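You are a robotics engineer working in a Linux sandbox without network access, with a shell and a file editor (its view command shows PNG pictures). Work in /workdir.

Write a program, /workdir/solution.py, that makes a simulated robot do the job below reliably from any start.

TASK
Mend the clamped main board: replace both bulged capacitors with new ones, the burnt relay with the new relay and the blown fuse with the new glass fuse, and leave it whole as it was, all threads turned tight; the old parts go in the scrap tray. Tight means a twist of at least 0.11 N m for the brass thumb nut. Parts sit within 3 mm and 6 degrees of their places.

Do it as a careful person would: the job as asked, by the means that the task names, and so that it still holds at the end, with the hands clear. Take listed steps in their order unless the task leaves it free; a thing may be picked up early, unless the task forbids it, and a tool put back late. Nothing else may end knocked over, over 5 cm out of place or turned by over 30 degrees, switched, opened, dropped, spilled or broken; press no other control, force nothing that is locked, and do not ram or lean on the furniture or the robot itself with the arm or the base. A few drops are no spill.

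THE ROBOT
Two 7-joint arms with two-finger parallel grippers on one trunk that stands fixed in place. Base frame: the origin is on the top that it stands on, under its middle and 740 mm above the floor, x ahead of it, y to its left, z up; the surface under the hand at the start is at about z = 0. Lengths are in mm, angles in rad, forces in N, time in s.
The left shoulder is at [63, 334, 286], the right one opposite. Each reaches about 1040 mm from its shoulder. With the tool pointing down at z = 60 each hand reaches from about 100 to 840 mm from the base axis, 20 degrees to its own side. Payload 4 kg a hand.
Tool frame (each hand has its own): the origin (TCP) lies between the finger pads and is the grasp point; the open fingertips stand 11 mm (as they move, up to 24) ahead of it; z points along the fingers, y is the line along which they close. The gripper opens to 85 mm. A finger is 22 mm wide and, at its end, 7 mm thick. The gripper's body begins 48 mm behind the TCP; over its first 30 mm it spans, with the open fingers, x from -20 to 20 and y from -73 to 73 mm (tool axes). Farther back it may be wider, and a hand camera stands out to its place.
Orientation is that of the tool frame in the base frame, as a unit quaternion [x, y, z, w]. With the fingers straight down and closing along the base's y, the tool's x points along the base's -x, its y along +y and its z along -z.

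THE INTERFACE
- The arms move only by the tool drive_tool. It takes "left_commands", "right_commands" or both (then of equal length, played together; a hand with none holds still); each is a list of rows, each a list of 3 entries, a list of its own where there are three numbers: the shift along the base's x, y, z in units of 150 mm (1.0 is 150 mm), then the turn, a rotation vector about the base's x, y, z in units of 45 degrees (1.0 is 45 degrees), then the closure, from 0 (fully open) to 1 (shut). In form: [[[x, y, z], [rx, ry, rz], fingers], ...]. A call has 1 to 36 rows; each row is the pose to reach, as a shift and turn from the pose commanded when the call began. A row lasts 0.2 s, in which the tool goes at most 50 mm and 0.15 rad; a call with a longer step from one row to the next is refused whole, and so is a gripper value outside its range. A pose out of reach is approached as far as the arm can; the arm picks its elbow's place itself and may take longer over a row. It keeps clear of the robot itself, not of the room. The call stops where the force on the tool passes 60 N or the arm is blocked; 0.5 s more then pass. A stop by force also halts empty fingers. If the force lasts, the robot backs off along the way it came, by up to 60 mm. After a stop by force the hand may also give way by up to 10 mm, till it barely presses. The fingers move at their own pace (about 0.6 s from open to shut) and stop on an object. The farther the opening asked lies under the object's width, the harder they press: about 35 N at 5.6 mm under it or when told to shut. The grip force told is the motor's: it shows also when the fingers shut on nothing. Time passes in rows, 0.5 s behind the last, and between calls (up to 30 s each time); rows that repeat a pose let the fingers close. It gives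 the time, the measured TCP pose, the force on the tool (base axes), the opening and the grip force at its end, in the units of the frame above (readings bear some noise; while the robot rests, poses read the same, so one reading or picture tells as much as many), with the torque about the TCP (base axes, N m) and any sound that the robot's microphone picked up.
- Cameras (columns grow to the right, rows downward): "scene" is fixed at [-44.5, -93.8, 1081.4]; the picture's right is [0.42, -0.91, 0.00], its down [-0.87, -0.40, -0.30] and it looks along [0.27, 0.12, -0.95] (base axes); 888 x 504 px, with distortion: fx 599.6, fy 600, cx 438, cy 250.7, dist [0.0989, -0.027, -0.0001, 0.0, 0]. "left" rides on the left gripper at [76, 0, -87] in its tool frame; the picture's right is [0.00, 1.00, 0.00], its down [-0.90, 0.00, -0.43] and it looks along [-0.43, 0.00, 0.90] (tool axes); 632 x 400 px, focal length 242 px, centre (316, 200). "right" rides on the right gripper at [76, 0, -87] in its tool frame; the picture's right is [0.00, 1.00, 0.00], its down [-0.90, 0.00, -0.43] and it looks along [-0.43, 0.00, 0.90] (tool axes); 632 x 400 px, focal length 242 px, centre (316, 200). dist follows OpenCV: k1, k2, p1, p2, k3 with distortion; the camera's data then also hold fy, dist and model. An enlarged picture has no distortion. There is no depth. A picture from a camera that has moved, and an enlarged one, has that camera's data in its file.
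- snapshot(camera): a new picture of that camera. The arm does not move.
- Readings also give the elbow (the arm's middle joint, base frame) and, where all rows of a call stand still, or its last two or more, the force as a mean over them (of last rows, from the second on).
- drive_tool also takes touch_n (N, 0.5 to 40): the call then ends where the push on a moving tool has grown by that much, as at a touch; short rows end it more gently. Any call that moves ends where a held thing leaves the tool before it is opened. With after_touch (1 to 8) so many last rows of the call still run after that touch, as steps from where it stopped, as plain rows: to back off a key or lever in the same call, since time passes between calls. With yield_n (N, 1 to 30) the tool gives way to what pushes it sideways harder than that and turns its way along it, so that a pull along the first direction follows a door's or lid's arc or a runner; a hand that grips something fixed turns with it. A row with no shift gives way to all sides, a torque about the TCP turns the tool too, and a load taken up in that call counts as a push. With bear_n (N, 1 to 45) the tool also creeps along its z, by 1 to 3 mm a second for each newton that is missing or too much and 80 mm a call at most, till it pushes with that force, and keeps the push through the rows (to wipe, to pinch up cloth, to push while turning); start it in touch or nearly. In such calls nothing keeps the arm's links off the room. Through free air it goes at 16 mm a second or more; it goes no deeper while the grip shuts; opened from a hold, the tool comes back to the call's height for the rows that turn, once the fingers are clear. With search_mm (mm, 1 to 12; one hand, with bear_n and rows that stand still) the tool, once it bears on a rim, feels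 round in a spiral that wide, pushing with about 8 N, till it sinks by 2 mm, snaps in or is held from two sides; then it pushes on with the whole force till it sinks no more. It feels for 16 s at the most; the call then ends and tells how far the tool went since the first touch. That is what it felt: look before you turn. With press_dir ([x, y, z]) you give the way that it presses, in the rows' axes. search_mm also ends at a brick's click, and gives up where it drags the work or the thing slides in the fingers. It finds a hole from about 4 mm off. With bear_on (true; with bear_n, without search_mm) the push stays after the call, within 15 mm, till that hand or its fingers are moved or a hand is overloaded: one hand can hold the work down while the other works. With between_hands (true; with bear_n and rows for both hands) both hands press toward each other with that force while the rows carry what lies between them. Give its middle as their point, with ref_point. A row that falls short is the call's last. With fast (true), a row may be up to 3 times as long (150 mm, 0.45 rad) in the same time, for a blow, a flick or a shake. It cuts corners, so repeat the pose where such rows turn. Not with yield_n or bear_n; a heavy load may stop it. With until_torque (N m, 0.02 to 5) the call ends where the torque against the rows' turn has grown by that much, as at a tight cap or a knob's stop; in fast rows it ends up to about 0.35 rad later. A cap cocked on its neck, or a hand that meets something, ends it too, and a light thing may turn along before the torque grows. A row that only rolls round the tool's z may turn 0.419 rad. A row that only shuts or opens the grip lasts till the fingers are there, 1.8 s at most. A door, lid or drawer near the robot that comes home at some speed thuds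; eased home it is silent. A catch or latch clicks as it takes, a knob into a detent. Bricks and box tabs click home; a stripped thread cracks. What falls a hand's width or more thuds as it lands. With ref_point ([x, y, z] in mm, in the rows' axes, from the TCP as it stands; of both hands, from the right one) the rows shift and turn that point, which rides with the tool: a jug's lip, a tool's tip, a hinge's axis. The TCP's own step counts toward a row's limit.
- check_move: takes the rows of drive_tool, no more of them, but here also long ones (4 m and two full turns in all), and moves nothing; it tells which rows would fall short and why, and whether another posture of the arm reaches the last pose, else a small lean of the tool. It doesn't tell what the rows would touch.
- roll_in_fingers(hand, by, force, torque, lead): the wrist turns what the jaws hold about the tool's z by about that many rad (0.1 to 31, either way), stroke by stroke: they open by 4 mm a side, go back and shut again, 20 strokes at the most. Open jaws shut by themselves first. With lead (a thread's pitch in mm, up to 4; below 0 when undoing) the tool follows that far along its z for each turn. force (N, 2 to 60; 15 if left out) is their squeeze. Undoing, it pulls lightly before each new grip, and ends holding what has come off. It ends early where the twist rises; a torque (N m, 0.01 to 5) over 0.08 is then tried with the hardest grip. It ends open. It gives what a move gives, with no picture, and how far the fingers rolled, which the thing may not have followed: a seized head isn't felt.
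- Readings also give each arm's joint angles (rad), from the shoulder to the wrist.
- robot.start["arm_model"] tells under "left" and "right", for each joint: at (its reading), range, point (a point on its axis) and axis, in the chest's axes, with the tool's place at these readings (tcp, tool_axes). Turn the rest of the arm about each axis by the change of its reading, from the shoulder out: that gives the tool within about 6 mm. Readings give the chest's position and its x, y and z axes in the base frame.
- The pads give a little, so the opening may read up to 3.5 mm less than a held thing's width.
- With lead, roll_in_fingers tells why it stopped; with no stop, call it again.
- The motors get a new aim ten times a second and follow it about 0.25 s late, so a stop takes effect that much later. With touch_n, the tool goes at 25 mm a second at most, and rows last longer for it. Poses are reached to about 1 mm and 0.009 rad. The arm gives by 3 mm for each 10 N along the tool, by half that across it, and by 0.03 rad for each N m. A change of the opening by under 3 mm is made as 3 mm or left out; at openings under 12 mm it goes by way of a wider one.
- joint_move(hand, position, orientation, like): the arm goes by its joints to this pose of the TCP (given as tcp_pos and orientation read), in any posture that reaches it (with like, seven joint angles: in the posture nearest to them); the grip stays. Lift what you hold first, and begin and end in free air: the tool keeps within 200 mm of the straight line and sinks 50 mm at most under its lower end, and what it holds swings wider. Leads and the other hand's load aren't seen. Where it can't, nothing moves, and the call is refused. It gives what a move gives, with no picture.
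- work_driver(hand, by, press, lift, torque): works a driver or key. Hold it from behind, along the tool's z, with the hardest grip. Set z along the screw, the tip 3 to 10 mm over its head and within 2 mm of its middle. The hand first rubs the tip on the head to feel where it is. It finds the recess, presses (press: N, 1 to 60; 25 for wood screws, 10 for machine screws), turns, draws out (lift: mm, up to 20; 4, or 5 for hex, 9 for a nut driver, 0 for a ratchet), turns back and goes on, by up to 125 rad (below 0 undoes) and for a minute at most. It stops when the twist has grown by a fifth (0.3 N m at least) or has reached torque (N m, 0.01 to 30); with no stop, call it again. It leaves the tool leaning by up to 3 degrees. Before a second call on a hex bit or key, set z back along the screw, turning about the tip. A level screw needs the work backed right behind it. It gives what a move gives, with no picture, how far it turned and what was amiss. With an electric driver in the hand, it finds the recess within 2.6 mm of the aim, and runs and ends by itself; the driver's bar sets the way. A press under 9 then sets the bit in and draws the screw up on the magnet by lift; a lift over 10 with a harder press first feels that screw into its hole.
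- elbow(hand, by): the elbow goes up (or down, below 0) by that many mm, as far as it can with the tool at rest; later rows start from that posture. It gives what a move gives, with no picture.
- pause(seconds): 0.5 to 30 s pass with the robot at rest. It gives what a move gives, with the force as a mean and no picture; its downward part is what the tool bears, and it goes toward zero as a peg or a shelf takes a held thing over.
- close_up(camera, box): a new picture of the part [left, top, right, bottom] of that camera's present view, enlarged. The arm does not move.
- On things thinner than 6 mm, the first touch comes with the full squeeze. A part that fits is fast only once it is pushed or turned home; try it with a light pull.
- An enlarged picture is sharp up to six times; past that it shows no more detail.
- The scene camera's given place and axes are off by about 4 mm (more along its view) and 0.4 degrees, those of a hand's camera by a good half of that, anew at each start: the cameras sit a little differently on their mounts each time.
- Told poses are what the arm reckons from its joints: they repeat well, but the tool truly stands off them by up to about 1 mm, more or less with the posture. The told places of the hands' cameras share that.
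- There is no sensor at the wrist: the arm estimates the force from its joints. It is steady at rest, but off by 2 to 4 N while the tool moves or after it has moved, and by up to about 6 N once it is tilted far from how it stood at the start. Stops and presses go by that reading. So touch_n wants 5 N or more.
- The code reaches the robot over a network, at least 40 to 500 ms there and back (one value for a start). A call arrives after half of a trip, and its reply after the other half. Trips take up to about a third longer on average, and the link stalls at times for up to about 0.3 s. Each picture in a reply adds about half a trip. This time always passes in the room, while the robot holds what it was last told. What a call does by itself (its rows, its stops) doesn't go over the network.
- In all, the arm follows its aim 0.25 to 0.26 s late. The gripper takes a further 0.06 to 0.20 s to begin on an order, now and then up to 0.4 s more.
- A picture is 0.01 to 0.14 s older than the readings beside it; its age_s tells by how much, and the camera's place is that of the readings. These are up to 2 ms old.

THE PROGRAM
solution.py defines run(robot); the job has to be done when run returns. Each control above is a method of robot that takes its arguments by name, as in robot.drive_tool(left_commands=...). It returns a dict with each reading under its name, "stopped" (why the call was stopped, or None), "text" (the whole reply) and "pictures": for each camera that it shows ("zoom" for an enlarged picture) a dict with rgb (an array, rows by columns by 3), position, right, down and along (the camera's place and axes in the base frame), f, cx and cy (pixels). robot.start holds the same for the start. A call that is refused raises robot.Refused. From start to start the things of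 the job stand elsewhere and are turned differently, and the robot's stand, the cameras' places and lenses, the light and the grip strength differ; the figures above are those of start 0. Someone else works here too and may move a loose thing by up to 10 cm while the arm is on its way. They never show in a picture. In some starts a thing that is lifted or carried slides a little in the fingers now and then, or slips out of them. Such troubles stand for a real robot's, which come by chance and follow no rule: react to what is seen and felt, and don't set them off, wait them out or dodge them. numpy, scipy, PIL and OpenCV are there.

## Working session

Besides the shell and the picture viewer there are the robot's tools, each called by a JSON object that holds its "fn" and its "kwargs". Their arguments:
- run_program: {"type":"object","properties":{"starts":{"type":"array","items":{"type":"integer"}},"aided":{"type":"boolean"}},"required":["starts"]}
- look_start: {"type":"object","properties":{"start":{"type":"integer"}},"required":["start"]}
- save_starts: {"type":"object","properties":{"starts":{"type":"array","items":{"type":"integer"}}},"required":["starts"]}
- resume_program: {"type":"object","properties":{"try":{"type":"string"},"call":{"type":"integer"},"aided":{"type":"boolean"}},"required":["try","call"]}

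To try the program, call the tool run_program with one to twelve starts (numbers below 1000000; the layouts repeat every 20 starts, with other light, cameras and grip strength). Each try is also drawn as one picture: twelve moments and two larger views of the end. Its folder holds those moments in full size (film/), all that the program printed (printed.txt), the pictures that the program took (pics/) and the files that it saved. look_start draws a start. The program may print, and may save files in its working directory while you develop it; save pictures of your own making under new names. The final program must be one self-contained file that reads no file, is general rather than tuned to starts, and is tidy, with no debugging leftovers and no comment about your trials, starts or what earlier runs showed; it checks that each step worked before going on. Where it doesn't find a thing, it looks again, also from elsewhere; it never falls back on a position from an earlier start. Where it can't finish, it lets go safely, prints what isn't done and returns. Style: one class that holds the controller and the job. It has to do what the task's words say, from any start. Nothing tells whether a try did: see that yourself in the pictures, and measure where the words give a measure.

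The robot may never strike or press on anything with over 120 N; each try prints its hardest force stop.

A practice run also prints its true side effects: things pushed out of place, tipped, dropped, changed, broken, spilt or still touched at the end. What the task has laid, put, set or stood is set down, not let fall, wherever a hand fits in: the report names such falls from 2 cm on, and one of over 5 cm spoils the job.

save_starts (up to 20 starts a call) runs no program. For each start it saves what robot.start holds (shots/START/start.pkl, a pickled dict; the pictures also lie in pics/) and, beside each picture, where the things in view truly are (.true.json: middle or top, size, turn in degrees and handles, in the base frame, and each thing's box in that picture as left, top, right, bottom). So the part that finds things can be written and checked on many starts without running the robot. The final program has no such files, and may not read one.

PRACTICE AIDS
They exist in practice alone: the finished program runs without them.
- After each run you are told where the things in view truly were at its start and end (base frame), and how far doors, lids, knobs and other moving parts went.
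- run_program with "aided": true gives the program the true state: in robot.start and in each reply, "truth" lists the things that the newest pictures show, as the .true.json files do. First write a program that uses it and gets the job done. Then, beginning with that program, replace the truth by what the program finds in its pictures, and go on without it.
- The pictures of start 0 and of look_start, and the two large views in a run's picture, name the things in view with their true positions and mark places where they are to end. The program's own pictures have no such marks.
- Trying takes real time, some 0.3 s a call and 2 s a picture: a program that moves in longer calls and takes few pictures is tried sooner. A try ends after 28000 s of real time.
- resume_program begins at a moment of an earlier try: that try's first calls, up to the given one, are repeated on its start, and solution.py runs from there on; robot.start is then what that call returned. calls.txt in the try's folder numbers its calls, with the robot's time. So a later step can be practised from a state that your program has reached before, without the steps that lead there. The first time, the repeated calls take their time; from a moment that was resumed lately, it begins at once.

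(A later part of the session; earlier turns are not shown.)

View /workdir/v/a.png

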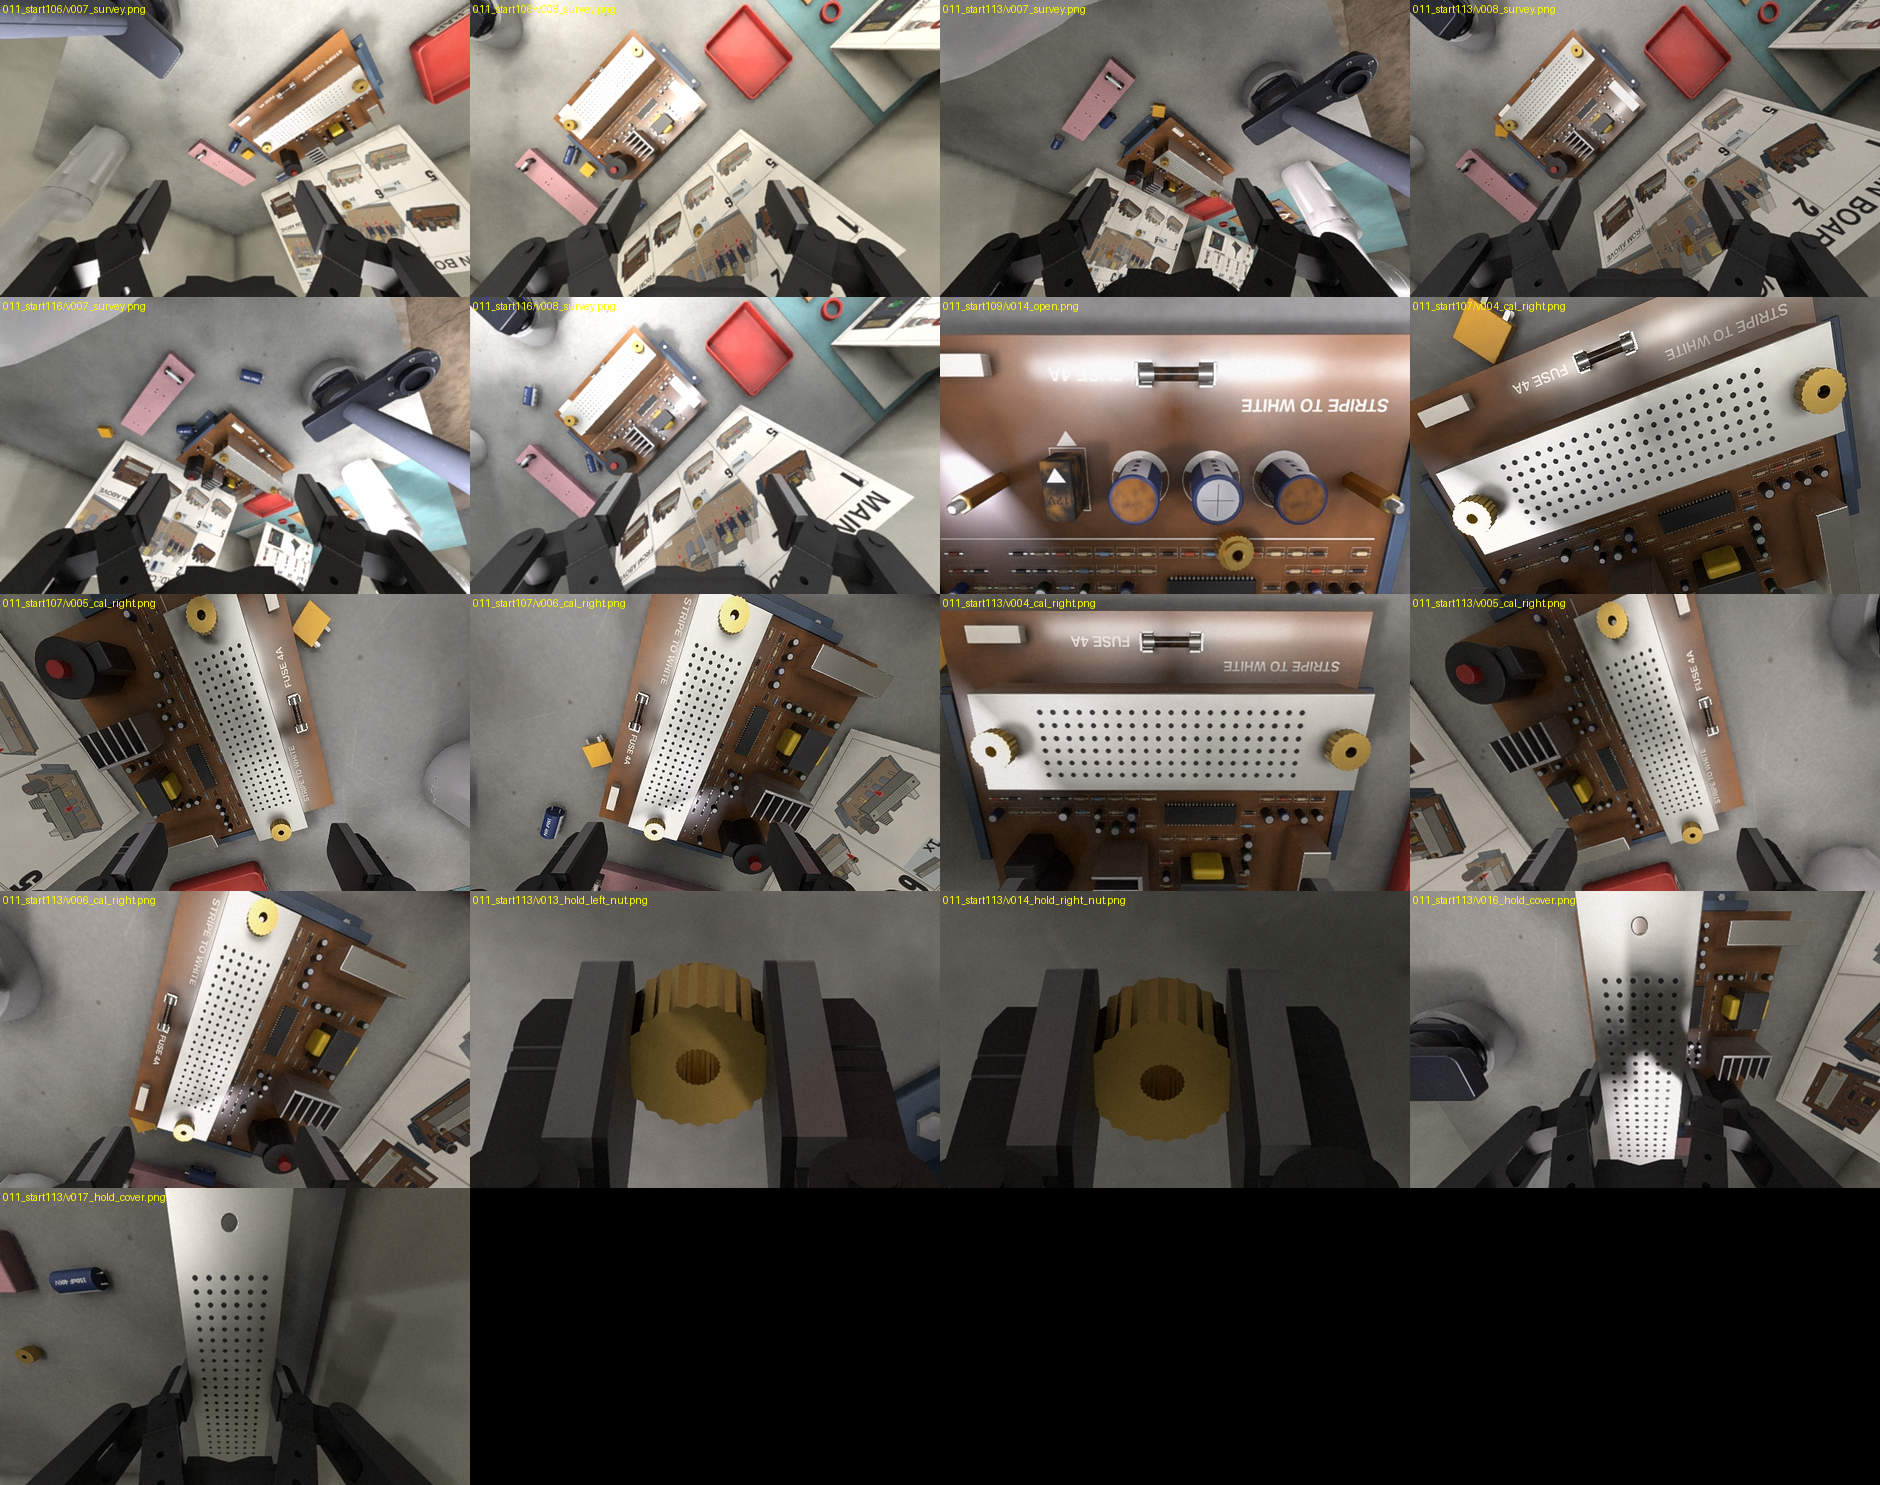

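```bash
cd /workdir && ls && wc -l src/*.py && cat src/p0_head.py src/p1_motion.py
```

```text
base.py
build.py
d1.py
d2.py
dbg.py
dev.py
e1.py
e2.py
e3.py
e4.py
e5.py
e6.py
e7.py
e8.py
fake.py
flag.py
job.py
kin.py
lay.py
layouts.py
mont.py
o1.txt
o2.txt
ortho.py
pics
runs
shots
solution.py
src
start0
summ.py
summ2.py
t1.py
t2.py
t3.py
v
vw.py
  147 src/p0_head.py
  441 src/p1_motion.py
   60 src/p2_vision.py
  287 src/p3_handling.py
   73 src/p4_job.py
 1008 total
"""Mend the clamped main board with two arms and their hand cameras.

Lengths are in mm, forces in N. A pose is a 4 x 4 matrix in the base frame.
The board's frame lies on the bench under the middle of the shield cover, with y along the cover.
A part's frame lies in the middle of its underside, with z up and its stripe or triangle toward -x.
"""
from itertools import product

import cv2
import numpy as np
from scipy.optimize import least_squares
from scipy.spatial.transform import Rotation

LEFT, RIGHT = "left", "right"
OTHER = {LEFT: RIGHT, RIGHT: LEFT}
DOWN = np.diag([-1.0, 1.0, -1.0, 1.0])
RESTING = (0.1, 0.0, 1.55, 0.0, 1.49)  # joints 2 to 6 of an arm that waits
FAR = 40.0  # gaps wider than this all count the same

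# The board's drawing, in the board's frame.
BOARD_TOP = 35.5
COVER_TOP = 83.3
STUD_TOP = 90.0
STUDS = (89.0, -89.0)
CAPACITOR_SOCKETS = (54.0, 18.0, -18.0)
RELAY_SOCKET = -54.0
FUSE_SEAT = (-49.0, 0.0, 46.0)
THREAD_PITCH = 0.8

# Half extents along x and y, corner radius and height of each part's body.
BODIES = {
    "capacitor": (11.0, 11.0, 11.0, 40.0),
    "relay": (14.0, 7.0, 0.0, 26.0),
    "fuse": (3.15, 3.15, 3.15, 32.0),
    "nut": (9.2, 9.2, 9.2, 14.0),
    "cover": (26.0, 102.0, 0.0, 47.5),
}
PINS = {"capacitor": ((-5, 0), (5, 0)), "relay": ((-7, -3), (-7, 3), (8, 0))}
PIN_LENGTH = 6.0
FOOT_GRIP = {"capacitor": 14.0, "relay": 10.0}  # how much of a body the fingers cover from below
TOP_GRIP = {"capacitor": 20.0, "relay": 13.0}  # and from above
HOVER = 55.0

LAMP = (90, 310, -610, -490, 765, 1200)

# What stands fixed round the board: x from, x to, y from, y to, height.
FIXTURES = {
    "board": [(-66, 148, -140, 114, 36), (-21, 103, -149, -137, 42), (-21, 103, 112, 123, 42),
              (-21, 103, -170, -147, 8), (-21, 103, 121, 145, 8), (-59, -48, -122, -90, 47),
              (36, 146, -130, 105, 54), (68, 142, -122, 97, 98)],
    "clips": [(-56, -42, -18, -10, 50), (-56, -42, 10, 18, 50)],
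    "walls": [(435, 900, -900, 1500, 2000), (-900, 900, -900, -610, 2000)],
    "next bench": [(-100, 435, 395, 700, 90), (225, 435, 375, 900, 275), (-300, 435, 640, 1500, 330)],
}


def pose(place=(0, 0, 0), axes=np.eye(3)):
    frame = np.eye(4)
    frame[:3, :3], frame[:3, 3] = axes, place
    return frame


def shift(x=0.0, y=0.0, z=0.0):
    return pose((x, y, z))


def turn(axis, degrees):
    frame = np.eye(4)
    i, j = {"x": (1, 2), "y": (2, 0), "z": (0, 1)}[axis]
    cos, sin = np.cos(np.radians(degrees)), np.sin(np.radians(degrees))
    frame[i, i], frame[i, j], frame[j, i], frame[j, j] = cos, -sin, sin, cos
    return frame


def twist(six):
    """The pose that is shifted by the first three numbers and turned by the last three."""
    return pose(six[:3], Rotation.from_rotvec(six[3:]).as_matrix())


def inverse(frame):
    return np.linalg.inv(frame)


def carry(frame, points):
    """Points of a frame (or of a stack of frames) in the frame's parent."""
    return np.asarray(points, float) @ np.swapaxes(frame[..., :3, :3], -1, -2) + (
        frame[:3, 3] if frame.ndim == 2 else frame[..., None, :3, 3])


def difference(start, goal):
    """The shift and the rotation vector that lead from one pose (or stack of poses) to another."""
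    rotation = goal[..., :3, :3] @ np.swapaxes(start[..., :3, :3], -1, -2)
    return goal[..., :3, 3] - start[..., :3, 3], Rotation.from_matrix(rotation).as_rotvec()


def norm(vectors):
    return np.linalg.norm(vectors, axis=-1)


def unit(vectors):
    return vectors / np.maximum(norm(vectors), 1e-9)[..., None]


def solid(frame, x0, x1, y0, y1, z0, z1, radius=0.0):
    """A box in a frame, its upright edges rounded by the radius."""
    half = np.array([(x1 - x0) / 2 - radius, (y1 - y0) / 2 - radius, (z1 - z0) / 2])
    return frame @ shift((x0 + x1) / 2, (y0 + y1) / 2, (z0 + z1) / 2), half, radius


def fingertip(width):
    """How far the fingertips stand ahead of the TCP at this opening."""
    return 23.7 - 0.9 * (57.2 - np.sqrt(57.2 ** 2 - (width / 2 - 4.7) ** 2))


def kind_of(name):
    return name.split()[-1]


def middle_of(name, frame):
    return carry(frame, (0, 0, BODIES[kind_of(name)][3] / 2))


class Mender:
    def __init__(self, robot):
        self.robot = robot
        self.now = dict(robot.start)
        self.random = np.random.default_rng(0)
        self.arms = {hand: self.read_arm(hand) for hand in OTHER}
        self.aim = {hand: self.tool(hand) for hand in OTHER}
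        self.closure = {hand: 0.0 for hand in OTHER}
        self.held = {hand: None for hand in OTHER}  # name, and pose in the tool's frame
        self.grip_width = {hand: 0.0 for hand in OTHER}
        self.mount = {hand: inverse(self.tool(hand)) @ self.told_camera(robot.start["pictures"][hand])
                      for hand in OTHER}
        self.mount_error = {hand: np.eye(4) for hand in OTHER}
        self.board = None
        self.seats = {}  # where each of the board's parts belongs
        self.tray = None
        self.things = {}  # the pose of each part that is not in a hand
        self.astray = set()  # parts that have to be looked for
        self.solids = {
            "bench": [solid(np.eye(4), -2000, 2000, -2000, 2000, -500, 0)],
            "trunk": [solid(np.eye(4), -50, 50, -50, 50, 0, 106, 50),
                      solid(np.eye(4), -120, 83, -26, 26, 0, 108),
                      solid(shift(z=104) @ turn("y", -14), -24, 24, -24, 24, 0, 700, 24),
                      solid(np.eye(4), -320, -20, -120, 120, 640, 950)],
        }

    # ---------------------------------------------------------------- readings

    def call(self, control, **arguments):
        reply = getattr(self.robot, control)(**arguments)
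        self.now.update(reply)
        return reply

    def tool(self, hand):
        return pose(self.now[hand + "_tcp_pos"], Rotation.from_quat(self.now[hand + "_orientation"]).as_matrix())

    def joints(self, hand):
        return np.array(self.now[hand + "_joint angles"], float)

    def opening(self, hand):
        return float(self.now[hand + "_opening"])

    def force(self, hand):
        return np.array(self.now[hand + "_wrist_force"], float)

    def heard(self, *sounds):
        lines = [line for line in self.now["text"].splitlines() if "heard" in line]
        return any(sound in line for line in lines for sound in sounds)

    # ---------------------------------------------------------------- kinematics

    def read_arm(self, hand):
        model, chest = self.robot.start["arm_model"][hand], np.array(self.robot.start["chest position"])
        axes = unit(np.array(model["axis"], float))
        cross = np.cross(axes[:, None], -np.eye(3))
        tool_axes = Rotation.from_matrix(np.array(model["tool_axes"]).T).as_matrix()
        return {"at": np.array(model["at"]), "range": np.array(model["range"]), "axes": axes, "cross": cross,
                "points": np.array(model["point"]) + chest, "tool": pose(np.array(model["tcp"]) + chest, tool_axes)}

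    def forward(self, hand, joints):
        """Tool poses, joint points and joint axes for a stack of postures."""
        arm = self.arms[hand]
        angles = (joints - arm["at"])[:, :, None, None]
        steps = np.eye(3) + np.sin(angles) * arm["cross"] + (1 - np.cos(angles)) * (arm["cross"] @ arm["cross"])
        frames = np.tile(np.eye(4), (len(joints), 1, 1))
        points, axes = np.empty((2, len(joints), 7, 3))
        for i, (point, axis) in enumerate(zip(arm["points"], arm["axes"])):
            points[:, i] = frames[:, :3, :3] @ point + frames[:, :3, 3]
            axes[:, i] = frames[:, :3, :3] @ axis
            frames[:, :3, :3] = frames[:, :3, :3] @ steps[:, i]
            frames[:, :3, 3] = points[:, i] - frames[:, :3, :3] @ point
        return frames @ arm["tool"], points, axes

    def converge(self, hand, joints, goals, rounds, inset=0.0):
        """Least-norm steps toward the goals, as the arm takes them; also how well each posture serves."""
        low, high = self.arms[hand]["range"].T
        for _ in range(rounds):
            tools, points, axes = self.forward(hand, joints)
            way, rotation = difference(tools, goals)
            error = np.hstack([way / 300, rotation])
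            jacobian = np.concatenate([np.cross(axes, tools[:, None, :3, 3] - points) / 300, axes], axis=2)
            square = jacobian.transpose(0, 2, 1) @ jacobian
            damping = 1e-5 + 0.02 * (error ** 2).sum(axis=1)[:, None, None]
            step = (jacobian @ np.linalg.solve(square + damping * np.eye(6), error[..., None]))[..., 0]
            step *= np.minimum(1, 0.5 / np.maximum(np.abs(step).max(axis=1), 1e-9))[:, None]
            joints = np.clip(joints + step, low + inset, high - inset)
        ease = np.minimum(np.sqrt(np.abs(np.linalg.eigvalsh(square)[:, 0])),
                          2 * np.minimum(joints - low, high - joints).min(axis=1))
        return joints, np.where(norm(error) < 0.004, ease, 0.0)

    @staticmethod
    def fill_in(tracks):
        """Tracks of poses with the straight ways between them filled in."""
        filled = [tracks[:, 0]]
        for start, goal in zip(tracks.swapaxes(0, 1), tracks.swapaxes(0, 1)[1:]):
            way, rotation = difference(start, goal)
            count = int(np.ceil(max(norm(way).max() / 14, norm(rotation).max() / 0.2, 1)))
            for share in np.arange(1, count + 1) / count:
                step = start.copy()
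                step[:, :3, :3] = Rotation.from_rotvec(rotation * share).as_matrix() @ start[:, :3, :3]
                step[:, :3, 3] += way * share
                filled.append(step)
        return np.stack(filled, axis=1)

    def follow(self, hand, joints, tracks):
        """The postures that the arm passes along filled-in tracks, and the least ease on the way."""
        passed, least = [], np.ones(len(joints))
        for goals in tracks.swapaxes(0, 1):
            joints, ease = self.converge(hand, joints, goals, 3)
            passed.append(joints)
            least = np.minimum(least, ease)
        return np.stack(passed, axis=1), least

    # ---------------------------------------------------------------- clearance

    @staticmethod
    def hand_shape(width):
        """Balls (x, y, z, radius) that cover the gripper, camera and wrist, in the tool's frame."""
        half, tip, shut = width / 2, fingertip(width), 1 - width / 85
        finger = [(x, half + y, tip, 0) for x in (-11, 0, 11) for y in (0, 6.6)]
        finger += [(x, half + 3.3, tip - back, 3.4) for x in (-8, 8) for back in (4, 12, 21, 30)]
        finger += [(x, half + 10, tip - back, 3.7) for x in (-4, 4) for back in (10, 17, 24, 31)]
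        finger += [(x, half + y, tip - back, 6.5) for x in (-8, 8) for y, back in ((9, 41), (17, 46), (25.5, 50))]
        finger += [(x, half + 7, tip - 58, 8) for x in (-13, 13)]
        knuckle, elbow = np.array([half + 25.5, tip - 50]), np.array([65 - 8 * shut, 22 * shut - 86])
        finger += [(x, *(knuckle + (elbow - knuckle) * share), 9) for x in (-7, 7) for share in (0.33, 0.67, 1)]
        finger += [(0, 21, -75, 26), (62, 24, -153, 31)]
        middle = [(83, 0, -98, 26), (55, 0, -115, 15), (-42, 0, -104, 31), (0, 0, -112, 44), (0, 0, -150, 47),
                  (0, 0, -190, 47), (0, 0, -230, 47), (0, 0, -270, 56), (0, 0, -309, 68)]
        return np.vstack([finger, np.array(finger) * [1, -1, 1, 1], middle])

    @staticmethod
    def part_shape(name):
        """Balls that cover a part, in its own frame."""
        half_x, half_y, _, height = BODIES[kind_of(name)]
        radius = min(half_x, half_y, height / 2, 13)
        low = radius - PIN_LENGTH * (kind_of(name) in PINS)
        spans = ((radius - half_x, half_x - radius), (radius - half_y, half_y - radius), (low, height - radius))
        counts = [int(np.ceil((b - a) / (1.6 * radius))) + 1 for a, b in spans]
        centres = list(product(*(np.linspace(*span, count) for span, count in zip(spans, counts))))
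        return np.c_[centres, np.full(len(centres), 1.25 * radius)]

    def load_shape(self, hand):
        """Balls that cover what the hand holds, in the tool's frame."""
        if not self.held[hand]:
            return np.zeros((0, 4))
        name, grip = self.held[hand]
        return self.placed(self.part_shape(name), grip)

    @staticmethod
    def placed(shape, frames):
        centres = carry(frames, shape[:, :3])
        return np.concatenate([centres, np.broadcast_to(shape[:, 3:], centres.shape[:-1] + (1,))], axis=-1)

    @staticmethod
    def arm_shape(points):
        """Balls over the column (4), the upper arm (7) and the forearm (4) for stacks of joint points."""
        shoulder, elbow, wrist = points[:, 1], points[:, 3], points[:, 5]
        centres = [points[:, 0] * [1, 1, 0] + [0, 0, z] for z in (25, 85, 145, 205)]
        centres += [shoulder + (elbow - shoulder) * share for share in (0, 0.17, 0.33, 0.5, 0.67, 0.83, 1)]
        centres += [elbow + (wrist - elbow) * share for share in (0.2, 0.4, 0.6, 0.8)]
        radii = np.array([58, 58, 58, 64, 80, 76, 68, 64, 68, 78, 86, 78, 66, 60, 66], float)
        return np.concatenate([np.stack(centres, axis=1), np.tile(radii[:, None], (len(points), 1, 1))], axis=2)

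    def body(self, hand, joints=None, width=None):
        """Balls over a whole arm, as it stands or in the given posture."""
        tools, points, _ = self.forward(hand, np.array([self.joints(hand) if joints is None else joints]))
        shape = self.hand_shape(self.opening(hand) if width is None else width)
        if joints is None:
            shape = np.vstack([shape, self.load_shape(hand)])
        return np.vstack([self.arm_shape(points)[0], self.placed(shape, tools[0])])

    def obstacles(self, skip=()):
        found = [each for name, solids in self.solids.items() if name not in skip for each in solids]
        for name, frame in self.things.items():
            if name not in skip and name not in self.astray:
                half_x, half_y, radius, height = BODIES[kind_of(name)]
                found.append(solid(frame, -half_x, half_x, -half_y, half_y, 0, height, radius))
        return found

    def gaps(self, balls, skip=(), others=None):
        """The distance from each ball to the nearest obstacle or other ball."""
        centres, radii = balls[..., :3].reshape(-1, 3), balls[..., 3].reshape(-1)
        gaps = np.full(len(radii), FAR)
        low, high = (centres - radii[:, None] - FAR).T.copy(), (centres + radii[:, None] + FAR).T.copy()

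        def near(middle, reach):
            close = (low[2] < middle[2] + reach[2]) & (high[2] > middle[2] - reach[2])
< truncated lines 356-357 >
...each[axis])
            return np.flatnonzero(close)

        for frame, half, radius in self.obstacles(skip):
            which = near(frame[:3, 3], np.abs(frame[:3, :3]) @ half + radius)
            if len(which):
                x, y, z = (np.abs((centres[which] - frame[:3, 3]) @ frame[:3, :3]) - half).T
                flat = np.hypot(np.maximum(x, 0), np.maximum(y, 0)) + np.minimum(np.maximum(x, y), 0) - radius
                gap = np.hypot(np.maximum(flat, 0), np.maximum(z, 0)) + np.minimum(np.maximum(flat, z), 0)
                gaps[which] = np.minimum(gaps[which], gap - radii[which])
        for group in [] if others is None else np.array_split(others, 1 + len(others) // 14):
            first, last = (group[:, :3] - group[:, 3:]).min(axis=0), (group[:, :3] + group[:, 3:]).max(axis=0)
            which = near((first + last) / 2, (last - first) / 2)
            if len(which):
                gap = (norm(centres[which, None] - group[:, :3]) - group[:, 3]).min(axis=1)
                gaps[which] = np.minimum(gaps[which], gap - radii[which])
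        return gaps.reshape(balls.shape[:-1])

    def arm_gaps(self, hand, joints, shape, others):
        """The gap of the arm's links to everything, the hand included, for a stack of postures."""
        tools, points, _ = self.forward(hand, joints)
        links = self.arm_shape(points)
        outer = self.placed(shape[shape[:, 3] > 8.5], tools)
        inner = norm(outer[:, :, None, :3] - links[:, None, :8, :3]) - outer[:, :, None, 3] - links[:, None, :8, 3]
        return np.minimum(self.gaps(links[:, 5:], others=others).min(axis=1), inner.min(axis=(1, 2))), tools

    # ---------------------------------------------------------------- planning

    def rank(self, hand, options, width, skip, others, slack):
        """Of options (cost, poses): those in reach that leave the hand room, best first; all costs; all tracks."""
        if not options:
            return np.zeros(0, int), None, None
        shape = self.hand_shape(self.opening(hand) if width is None else width)
        tracks = self.fill_in(np.array([poses for _, poses in options]))
        room = self.gaps(self.placed(shape, tracks), skip, others)
        costs = np.array([cost for cost, _ in options], float)
        costs += 0.15 * np.maximum(0, 10 - room[:, :, shape[:, 3] > 6].min(axis=(1, 2)))
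        room = room.min(axis=(1, 2))
        if self.held[hand]:
            load = self.placed(self.load_shape(hand), tracks[:, 0])
            room = np.minimum(room, self.gaps(load, skip, others).min(axis=1))
        spans = norm(carry(tracks, [(0, 0, -309)])[:, :, 0] - self.arms[hand]["points"][1])
        usable = np.flatnonzero((room >= slack) & (spans.max(axis=1) < 730) & (spans.min(axis=1) > 250))
        return usable[np.argsort(costs[usable], kind="stable")], costs, tracks

    @staticmethod
    def strain(ease, gap):
        return 0.06 * np.maximum(0, 30 - gap) + 8 * np.maximum(0, 0.3 - ease)

    def postures(self, hand, options, width=None, skip=(), others=None, slack=0.5, batches=8):
        """For options (cost, poses), yields the index and first and last posture of those that work, best first."""
        shape = self.hand_shape(self.opening(hand) if width is None else width)
        others = self.body(OTHER[hand]) if others is None else others
        usable, costs, tracks = self.rank(hand, options, width, skip, others, slack)
        low, high = self.arms[hand]["range"].T
        for first in range(0, min(len(usable), 10 * batches), 10):
            which = np.repeat(usable[first:first + 10], 24)
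            seeds = self.random.uniform(low, high, (len(which), 7))
            seeds[:, 1] = np.abs(seeds[:, 1]) / 2
            seeds[::3] = self.joints(hand) + self.random.normal(0, 0.5, (len(seeds[::3]), 7))
            seeds[::24] = self.joints(hand)
            joints, ease = self.converge(hand, seeds, tracks[which, 0], 40, inset=0.08)
            which, joints = which[ease > 0.08], joints[ease > 0.08]
            if not len(which):
                continue
            passed, ease = self.follow(hand, joints, tracks[which])
            gap = self.arm_gaps(hand, passed.reshape(-1, 7), shape, others)[0].reshape(len(which), -1).min(axis=1)
            travel = np.abs(joints - self.joints(hand)) * [1.5, 1.5, 1.2, 1.2, 0.8, 0.8, 0.4]
            wound = (passed[:, [0, -1]] ** 2 @ [0.05, 0.1, 0.15, 0, 0.15, 0, 0.12]).mean(axis=1)
            total = costs[which] + 0.3 * norm(travel) + wound + self.strain(ease, gap)
            for i in [i for i in np.argsort(total) if ease[i] > 0.08 and gap[i] > 0][:6]:
                yield which[i], passed[i, 0], passed[i, -1]

    def route(self, hand, goal):
        """Postures that lead from the present one to the goal without touching anything, or None."""
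        start, others = self.joints(hand), self.body(OTHER[hand])
        shape = np.vstack([self.hand_shape(self.opening(hand)), self.load_shape(hand)])
        ends = np.array([start, goal])

        def room(joints):
            gap, tools = self.arm_gaps(hand, joints, shape, others)
            return np.minimum(gap, self.gaps(self.placed(shape, tools), others=others).min(axis=1))

        spare = room(ends) - 1

        def free(a, b):
            stride = np.abs(b - a) @ [700, 700, 500, 500, 300, 300, 110]
            joints = np.linspace(a, b, int(stride / 24) + 3)
            wanted = np.minimum(14, (spare + 25 * norm(joints[:, None] - ends)).min(axis=1))
            return all((room(joints[part]) >= wanted[part]).all() for part in (slice(2, None, 5), slice(None)))

        if free(start, goal):
            return [goal]
        tools = self.forward(hand, ends)[0]
        for rise in (40, 90, 160, 260):
            raised = tools.copy()
            raised[:, 2, 3] = np.maximum(tools[:, 2, 3], tools[:, 2, 3].min() + rise)
            path = [start, *self.converge(hand, ends, raised, 15, inset=0.05)[0], goal]
            if all(free(a, b) for a, b in zip(path, path[1:])):
                return self.shortened(path, free)
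        path = self.grow_trees(hand, start, goal, free)
        return path and self.shortened(path, free)

    def grow_trees(self, hand, start, goal, free):
        """Grows random trees of postures from both ends till they meet."""
        low, high = self.arms[hand]["range"].T
        trees = ([[start]], [[goal]])

        def nearest(tree, joints):
            return tree[np.argmin([norm(branch[-1] - joints) for branch in tree])]

        for attempt in range(500):
            side = attempt % 2
            centre = start + (goal - start) * self.random.uniform()
            wish = np.clip(centre + self.random.normal(0, 0.3 + attempt / 400, 7), low + 0.2, high - 0.2)
            branch = nearest(trees[side], wish)
            tip = branch[-1] + (wish - branch[-1]) * min(1, self.random.uniform(0.2, 1) / norm(wish - branch[-1]))
            if free(branch[-1], tip):
                trees[side].append(branch + [tip])
                facing = nearest(trees[1 - side], tip)
                if free(tip, facing[-1]):
                    path = branch + [tip] + facing[::-1]
                    return path[::-1] if side else path
        return None

    @staticmethod
    def shortened(path, free):
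        kept, at = [], 0
        while at < len(path) - 1:
            at = next(to for to in range(len(path) - 1, at, -1) if to == at + 1 or free(path[at], path[to]))
            kept.append(path[at])
        return kept

    # ---------------------------------------------------------------- moving

    def swing(self, hand, goal, splits=2):
        """Goes straight in joint space, in pieces short enough for the tool to keep near a line."""
        start = self.joints(hand)
        tools = self.forward(hand, np.linspace(start, goal, 13))[0]
        places = tools[:, :3, 3]
        bulge = norm(places - np.linspace(places[0], places[-1], 13)).max()
        if bulge > 110 or places[:, 2].min() < min(places[0, 2], places[-1, 2]) - 30:
            return self.swing(hand, (start + goal) / 2, splits) and self.swing(hand, goal, splits)
        try:
            self.call("joint_move", hand=hand, position=places[-1].tolist(), like=goal.tolist(),
                      orientation=Rotation.from_matrix(tools[-1, :3, :3]).as_quat().tolist())
        except self.robot.Refused:
            if np.abs(goal - start).max() < 0.3:
                self.glide(hand, tools[-1])
                return True
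            return splits > 0 and self.swing(hand, (start + goal) / 2, splits - 1) and self.swing(hand, goal, splits - 1)
        self.aim[hand] = self.tool(hand) if self.now["stopped"] else tools[-1]
        self.check_hold(hand)
        if self.now["stopped"]:
            raise RuntimeError(f"the {hand} arm was held up: {self.now['stopped']}")
        return np.abs(self.joints(hand) - goal).max() < 0.25

    def travel(self, hand, goal):
        """Takes the arm to a posture along a free route; tells whether it got there."""
        for _ in range(2):
            if np.abs(goal - self.joints(hand)).max() < 0.004:
                return True
            path = self.route(hand, goal)
            if not path:
                break
            if all(self.swing(hand, joints) for joints in path):
                return True
        return False

    def convey(self, hand, options, width, skip, slack):
        """Carries a part to one of the options along straight lines, as low as is clear; returns its poses or None."""
        others, here = self.body(OTHER[hand]), self.aim[hand]
        shape = np.vstack([self.hand_shape(self.opening(hand)), self.load_shape(hand)])
        ranked = self.rank(hand, options, width, skip, others, slack)[0][:40]
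        spare = self.gaps(self.placed(shape, here), others=others).min() - 1
        found = []
        for rise in (0, 15, 35, 60, 100, 150):
            if not len(ranked) or len(found) > 3:
                break
            firsts = np.array([options[index][1][0] for index in ranked])
            ways = np.stack([np.broadcast_to(here, firsts.shape)] * 2 + [firsts] * 2, axis=1)
            ways[:, 1:3, 2, 3] += rise
            ways[:, 1, 2, 3] = np.maximum(ways[:, 1, 2, 3], ways[:, 2, 2, 3])
            if rise > 15:
                ways[:, 2, 2, 3] = np.maximum(ways[:, 2, 2, 3], ways[:, 1, 2, 3] - rise)
            tracks = self.fill_in(ways)
            room = self.gaps(self.placed(shape, tracks), others=others).min(axis=2)
            places = tracks[:, :, :3, 3]
            wanted = np.minimum(spare + 0.1 * norm(places - places[:, :1]),
                                room[:, -1:] - 1 + 0.1 * norm(places - places[:, -1:]))
            clear = np.flatnonzero((room >= np.minimum(wanted, 9)).all(axis=1))
            if not len(clear):
                continue
            ends = self.fill_in(np.array([options[index][1] for index in ranked[clear]]))
            passed, ease = self.follow(hand, np.tile(self.joints(hand), (len(clear), 1)),
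                                       np.concatenate([tracks[clear], ends], axis=1))
            gap = self.arm_gaps(hand, passed.reshape(-1, 7), shape, others)[0].reshape(len(clear), -1).min(axis=1)
            found += [(options[ranked[i]][0] + rise / 40 + self.strain(ease[k], gap[k]), ranked[i], ways[i])
                      for k, i in enumerate(clear) if ease[k] > 0.12 and gap[k] > 0]
        if not found:
            return None
        _, index, way = min(found, key=lambda each: each[0])
        for step in way[1:]:
            if self.apart(self.aim[hand], step) > 0.5:
                self.glide(hand, step)
        return options[index][1]

    def approach(self, hand, options, width=None, skip=(), slack=0.5):
        """Goes to the first pose of the best option whose poses can all be driven; returns that option's poses."""
        poses = self.convey(hand, options, width, skip, slack) if self.held[hand] else None
        if poses:
            return poses
        for tried, (index, joints, _) in enumerate(self.postures(hand, options, width, skip, slack=slack)):
            if self.travel(hand, joints):
                return options[index][1]
            if tried >= 5:
                break
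        raise RuntimeError(f"the {hand} hand has no free way")

    def play(self, hand, way, rotation, count, dwell=0, **options):
        """Shifts and turns the tool evenly over so many rows, then dwells."""
        shares = np.minimum(np.arange(1, count + dwell + 1) / count, 1)
        rows = [[(way * share / 150).tolist(), (rotation * share / (np.pi / 4)).tolist(), self.closure[hand]]
                for share in shares]
        self.call("drive_tool", **{hand + "_commands": rows}, **options)
        aim = self.aim[hand]
        self.aim[hand] = pose(aim[:3, 3] + way, Rotation.from_rotvec(rotation).as_matrix() @ aim[:3, :3])
        if self.now["stopped"]:
            self.aim[hand] = self.tool(hand)
        self.check_hold(hand)

    def drive(self, hand, goal, pace=25.0, dwell=0, **options):
        """Goes straight to a pose, by at most pace mm a row."""
        way, rotation = difference(self.aim[hand], goal)
        count = int(np.clip(np.ceil(max(norm(way) / pace, norm(rotation) / 0.12)), 1, 36 - dwell))
        self.play(hand, way, rotation, count, dwell, **options)

    def glide(self, hand, goal, pace=25.0):
        """Goes straight through free air and makes sure that the tool got there."""
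        for _ in range(2):
            self.drive(hand, goal, pace)
            way, rotation = difference(self.tool(hand), goal)
            if self.now["stopped"]:
                break
            if norm(way) < 2.5 and norm(rotation) < 0.04:
                return
            self.aim[hand] = self.tool(hand)
        raise RuntimeError(f"the {hand} hand was held up: {self.now['stopped']}")

    def settle(self, hand, goal, within=0.25):
        """Trims the aim until the measured pose is on the goal."""
        for _ in range(4):
            way, rotation = difference(self.tool(hand), goal)
            if norm(way) < within and norm(rotation) < within / 50:
                break
            self.play(hand, way, rotation, 1 + int(max(norm(way) / 10, norm(rotation) / 0.1)), 1)

    def set_fingers(self, hand, width):
        self.closure[hand] = float(np.clip(1 - width / 85, 0, 1))
        self.play(hand, np.zeros(3), np.zeros(3), 1)

    def check_hold(self, hand):
        if self.held[hand] and self.opening(hand) < self.grip_width[hand] - 3:
            name = self.let_go(hand)
            self.astray.add(name)
            raise RuntimeError(f"the {name} slipped out of the {hand} hand")

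    def let_go(self, hand):
        """Notes that the hand no longer has its part."""
        (name, grip), self.held[hand] = self.held[hand], None
        self.things[name] = self.tool(hand) @ grip
        return name

    @staticmethod
    def apart(first, second):
        way, rotation = difference(first, second)
        return norm(way) + 30 * norm(rotation)
```

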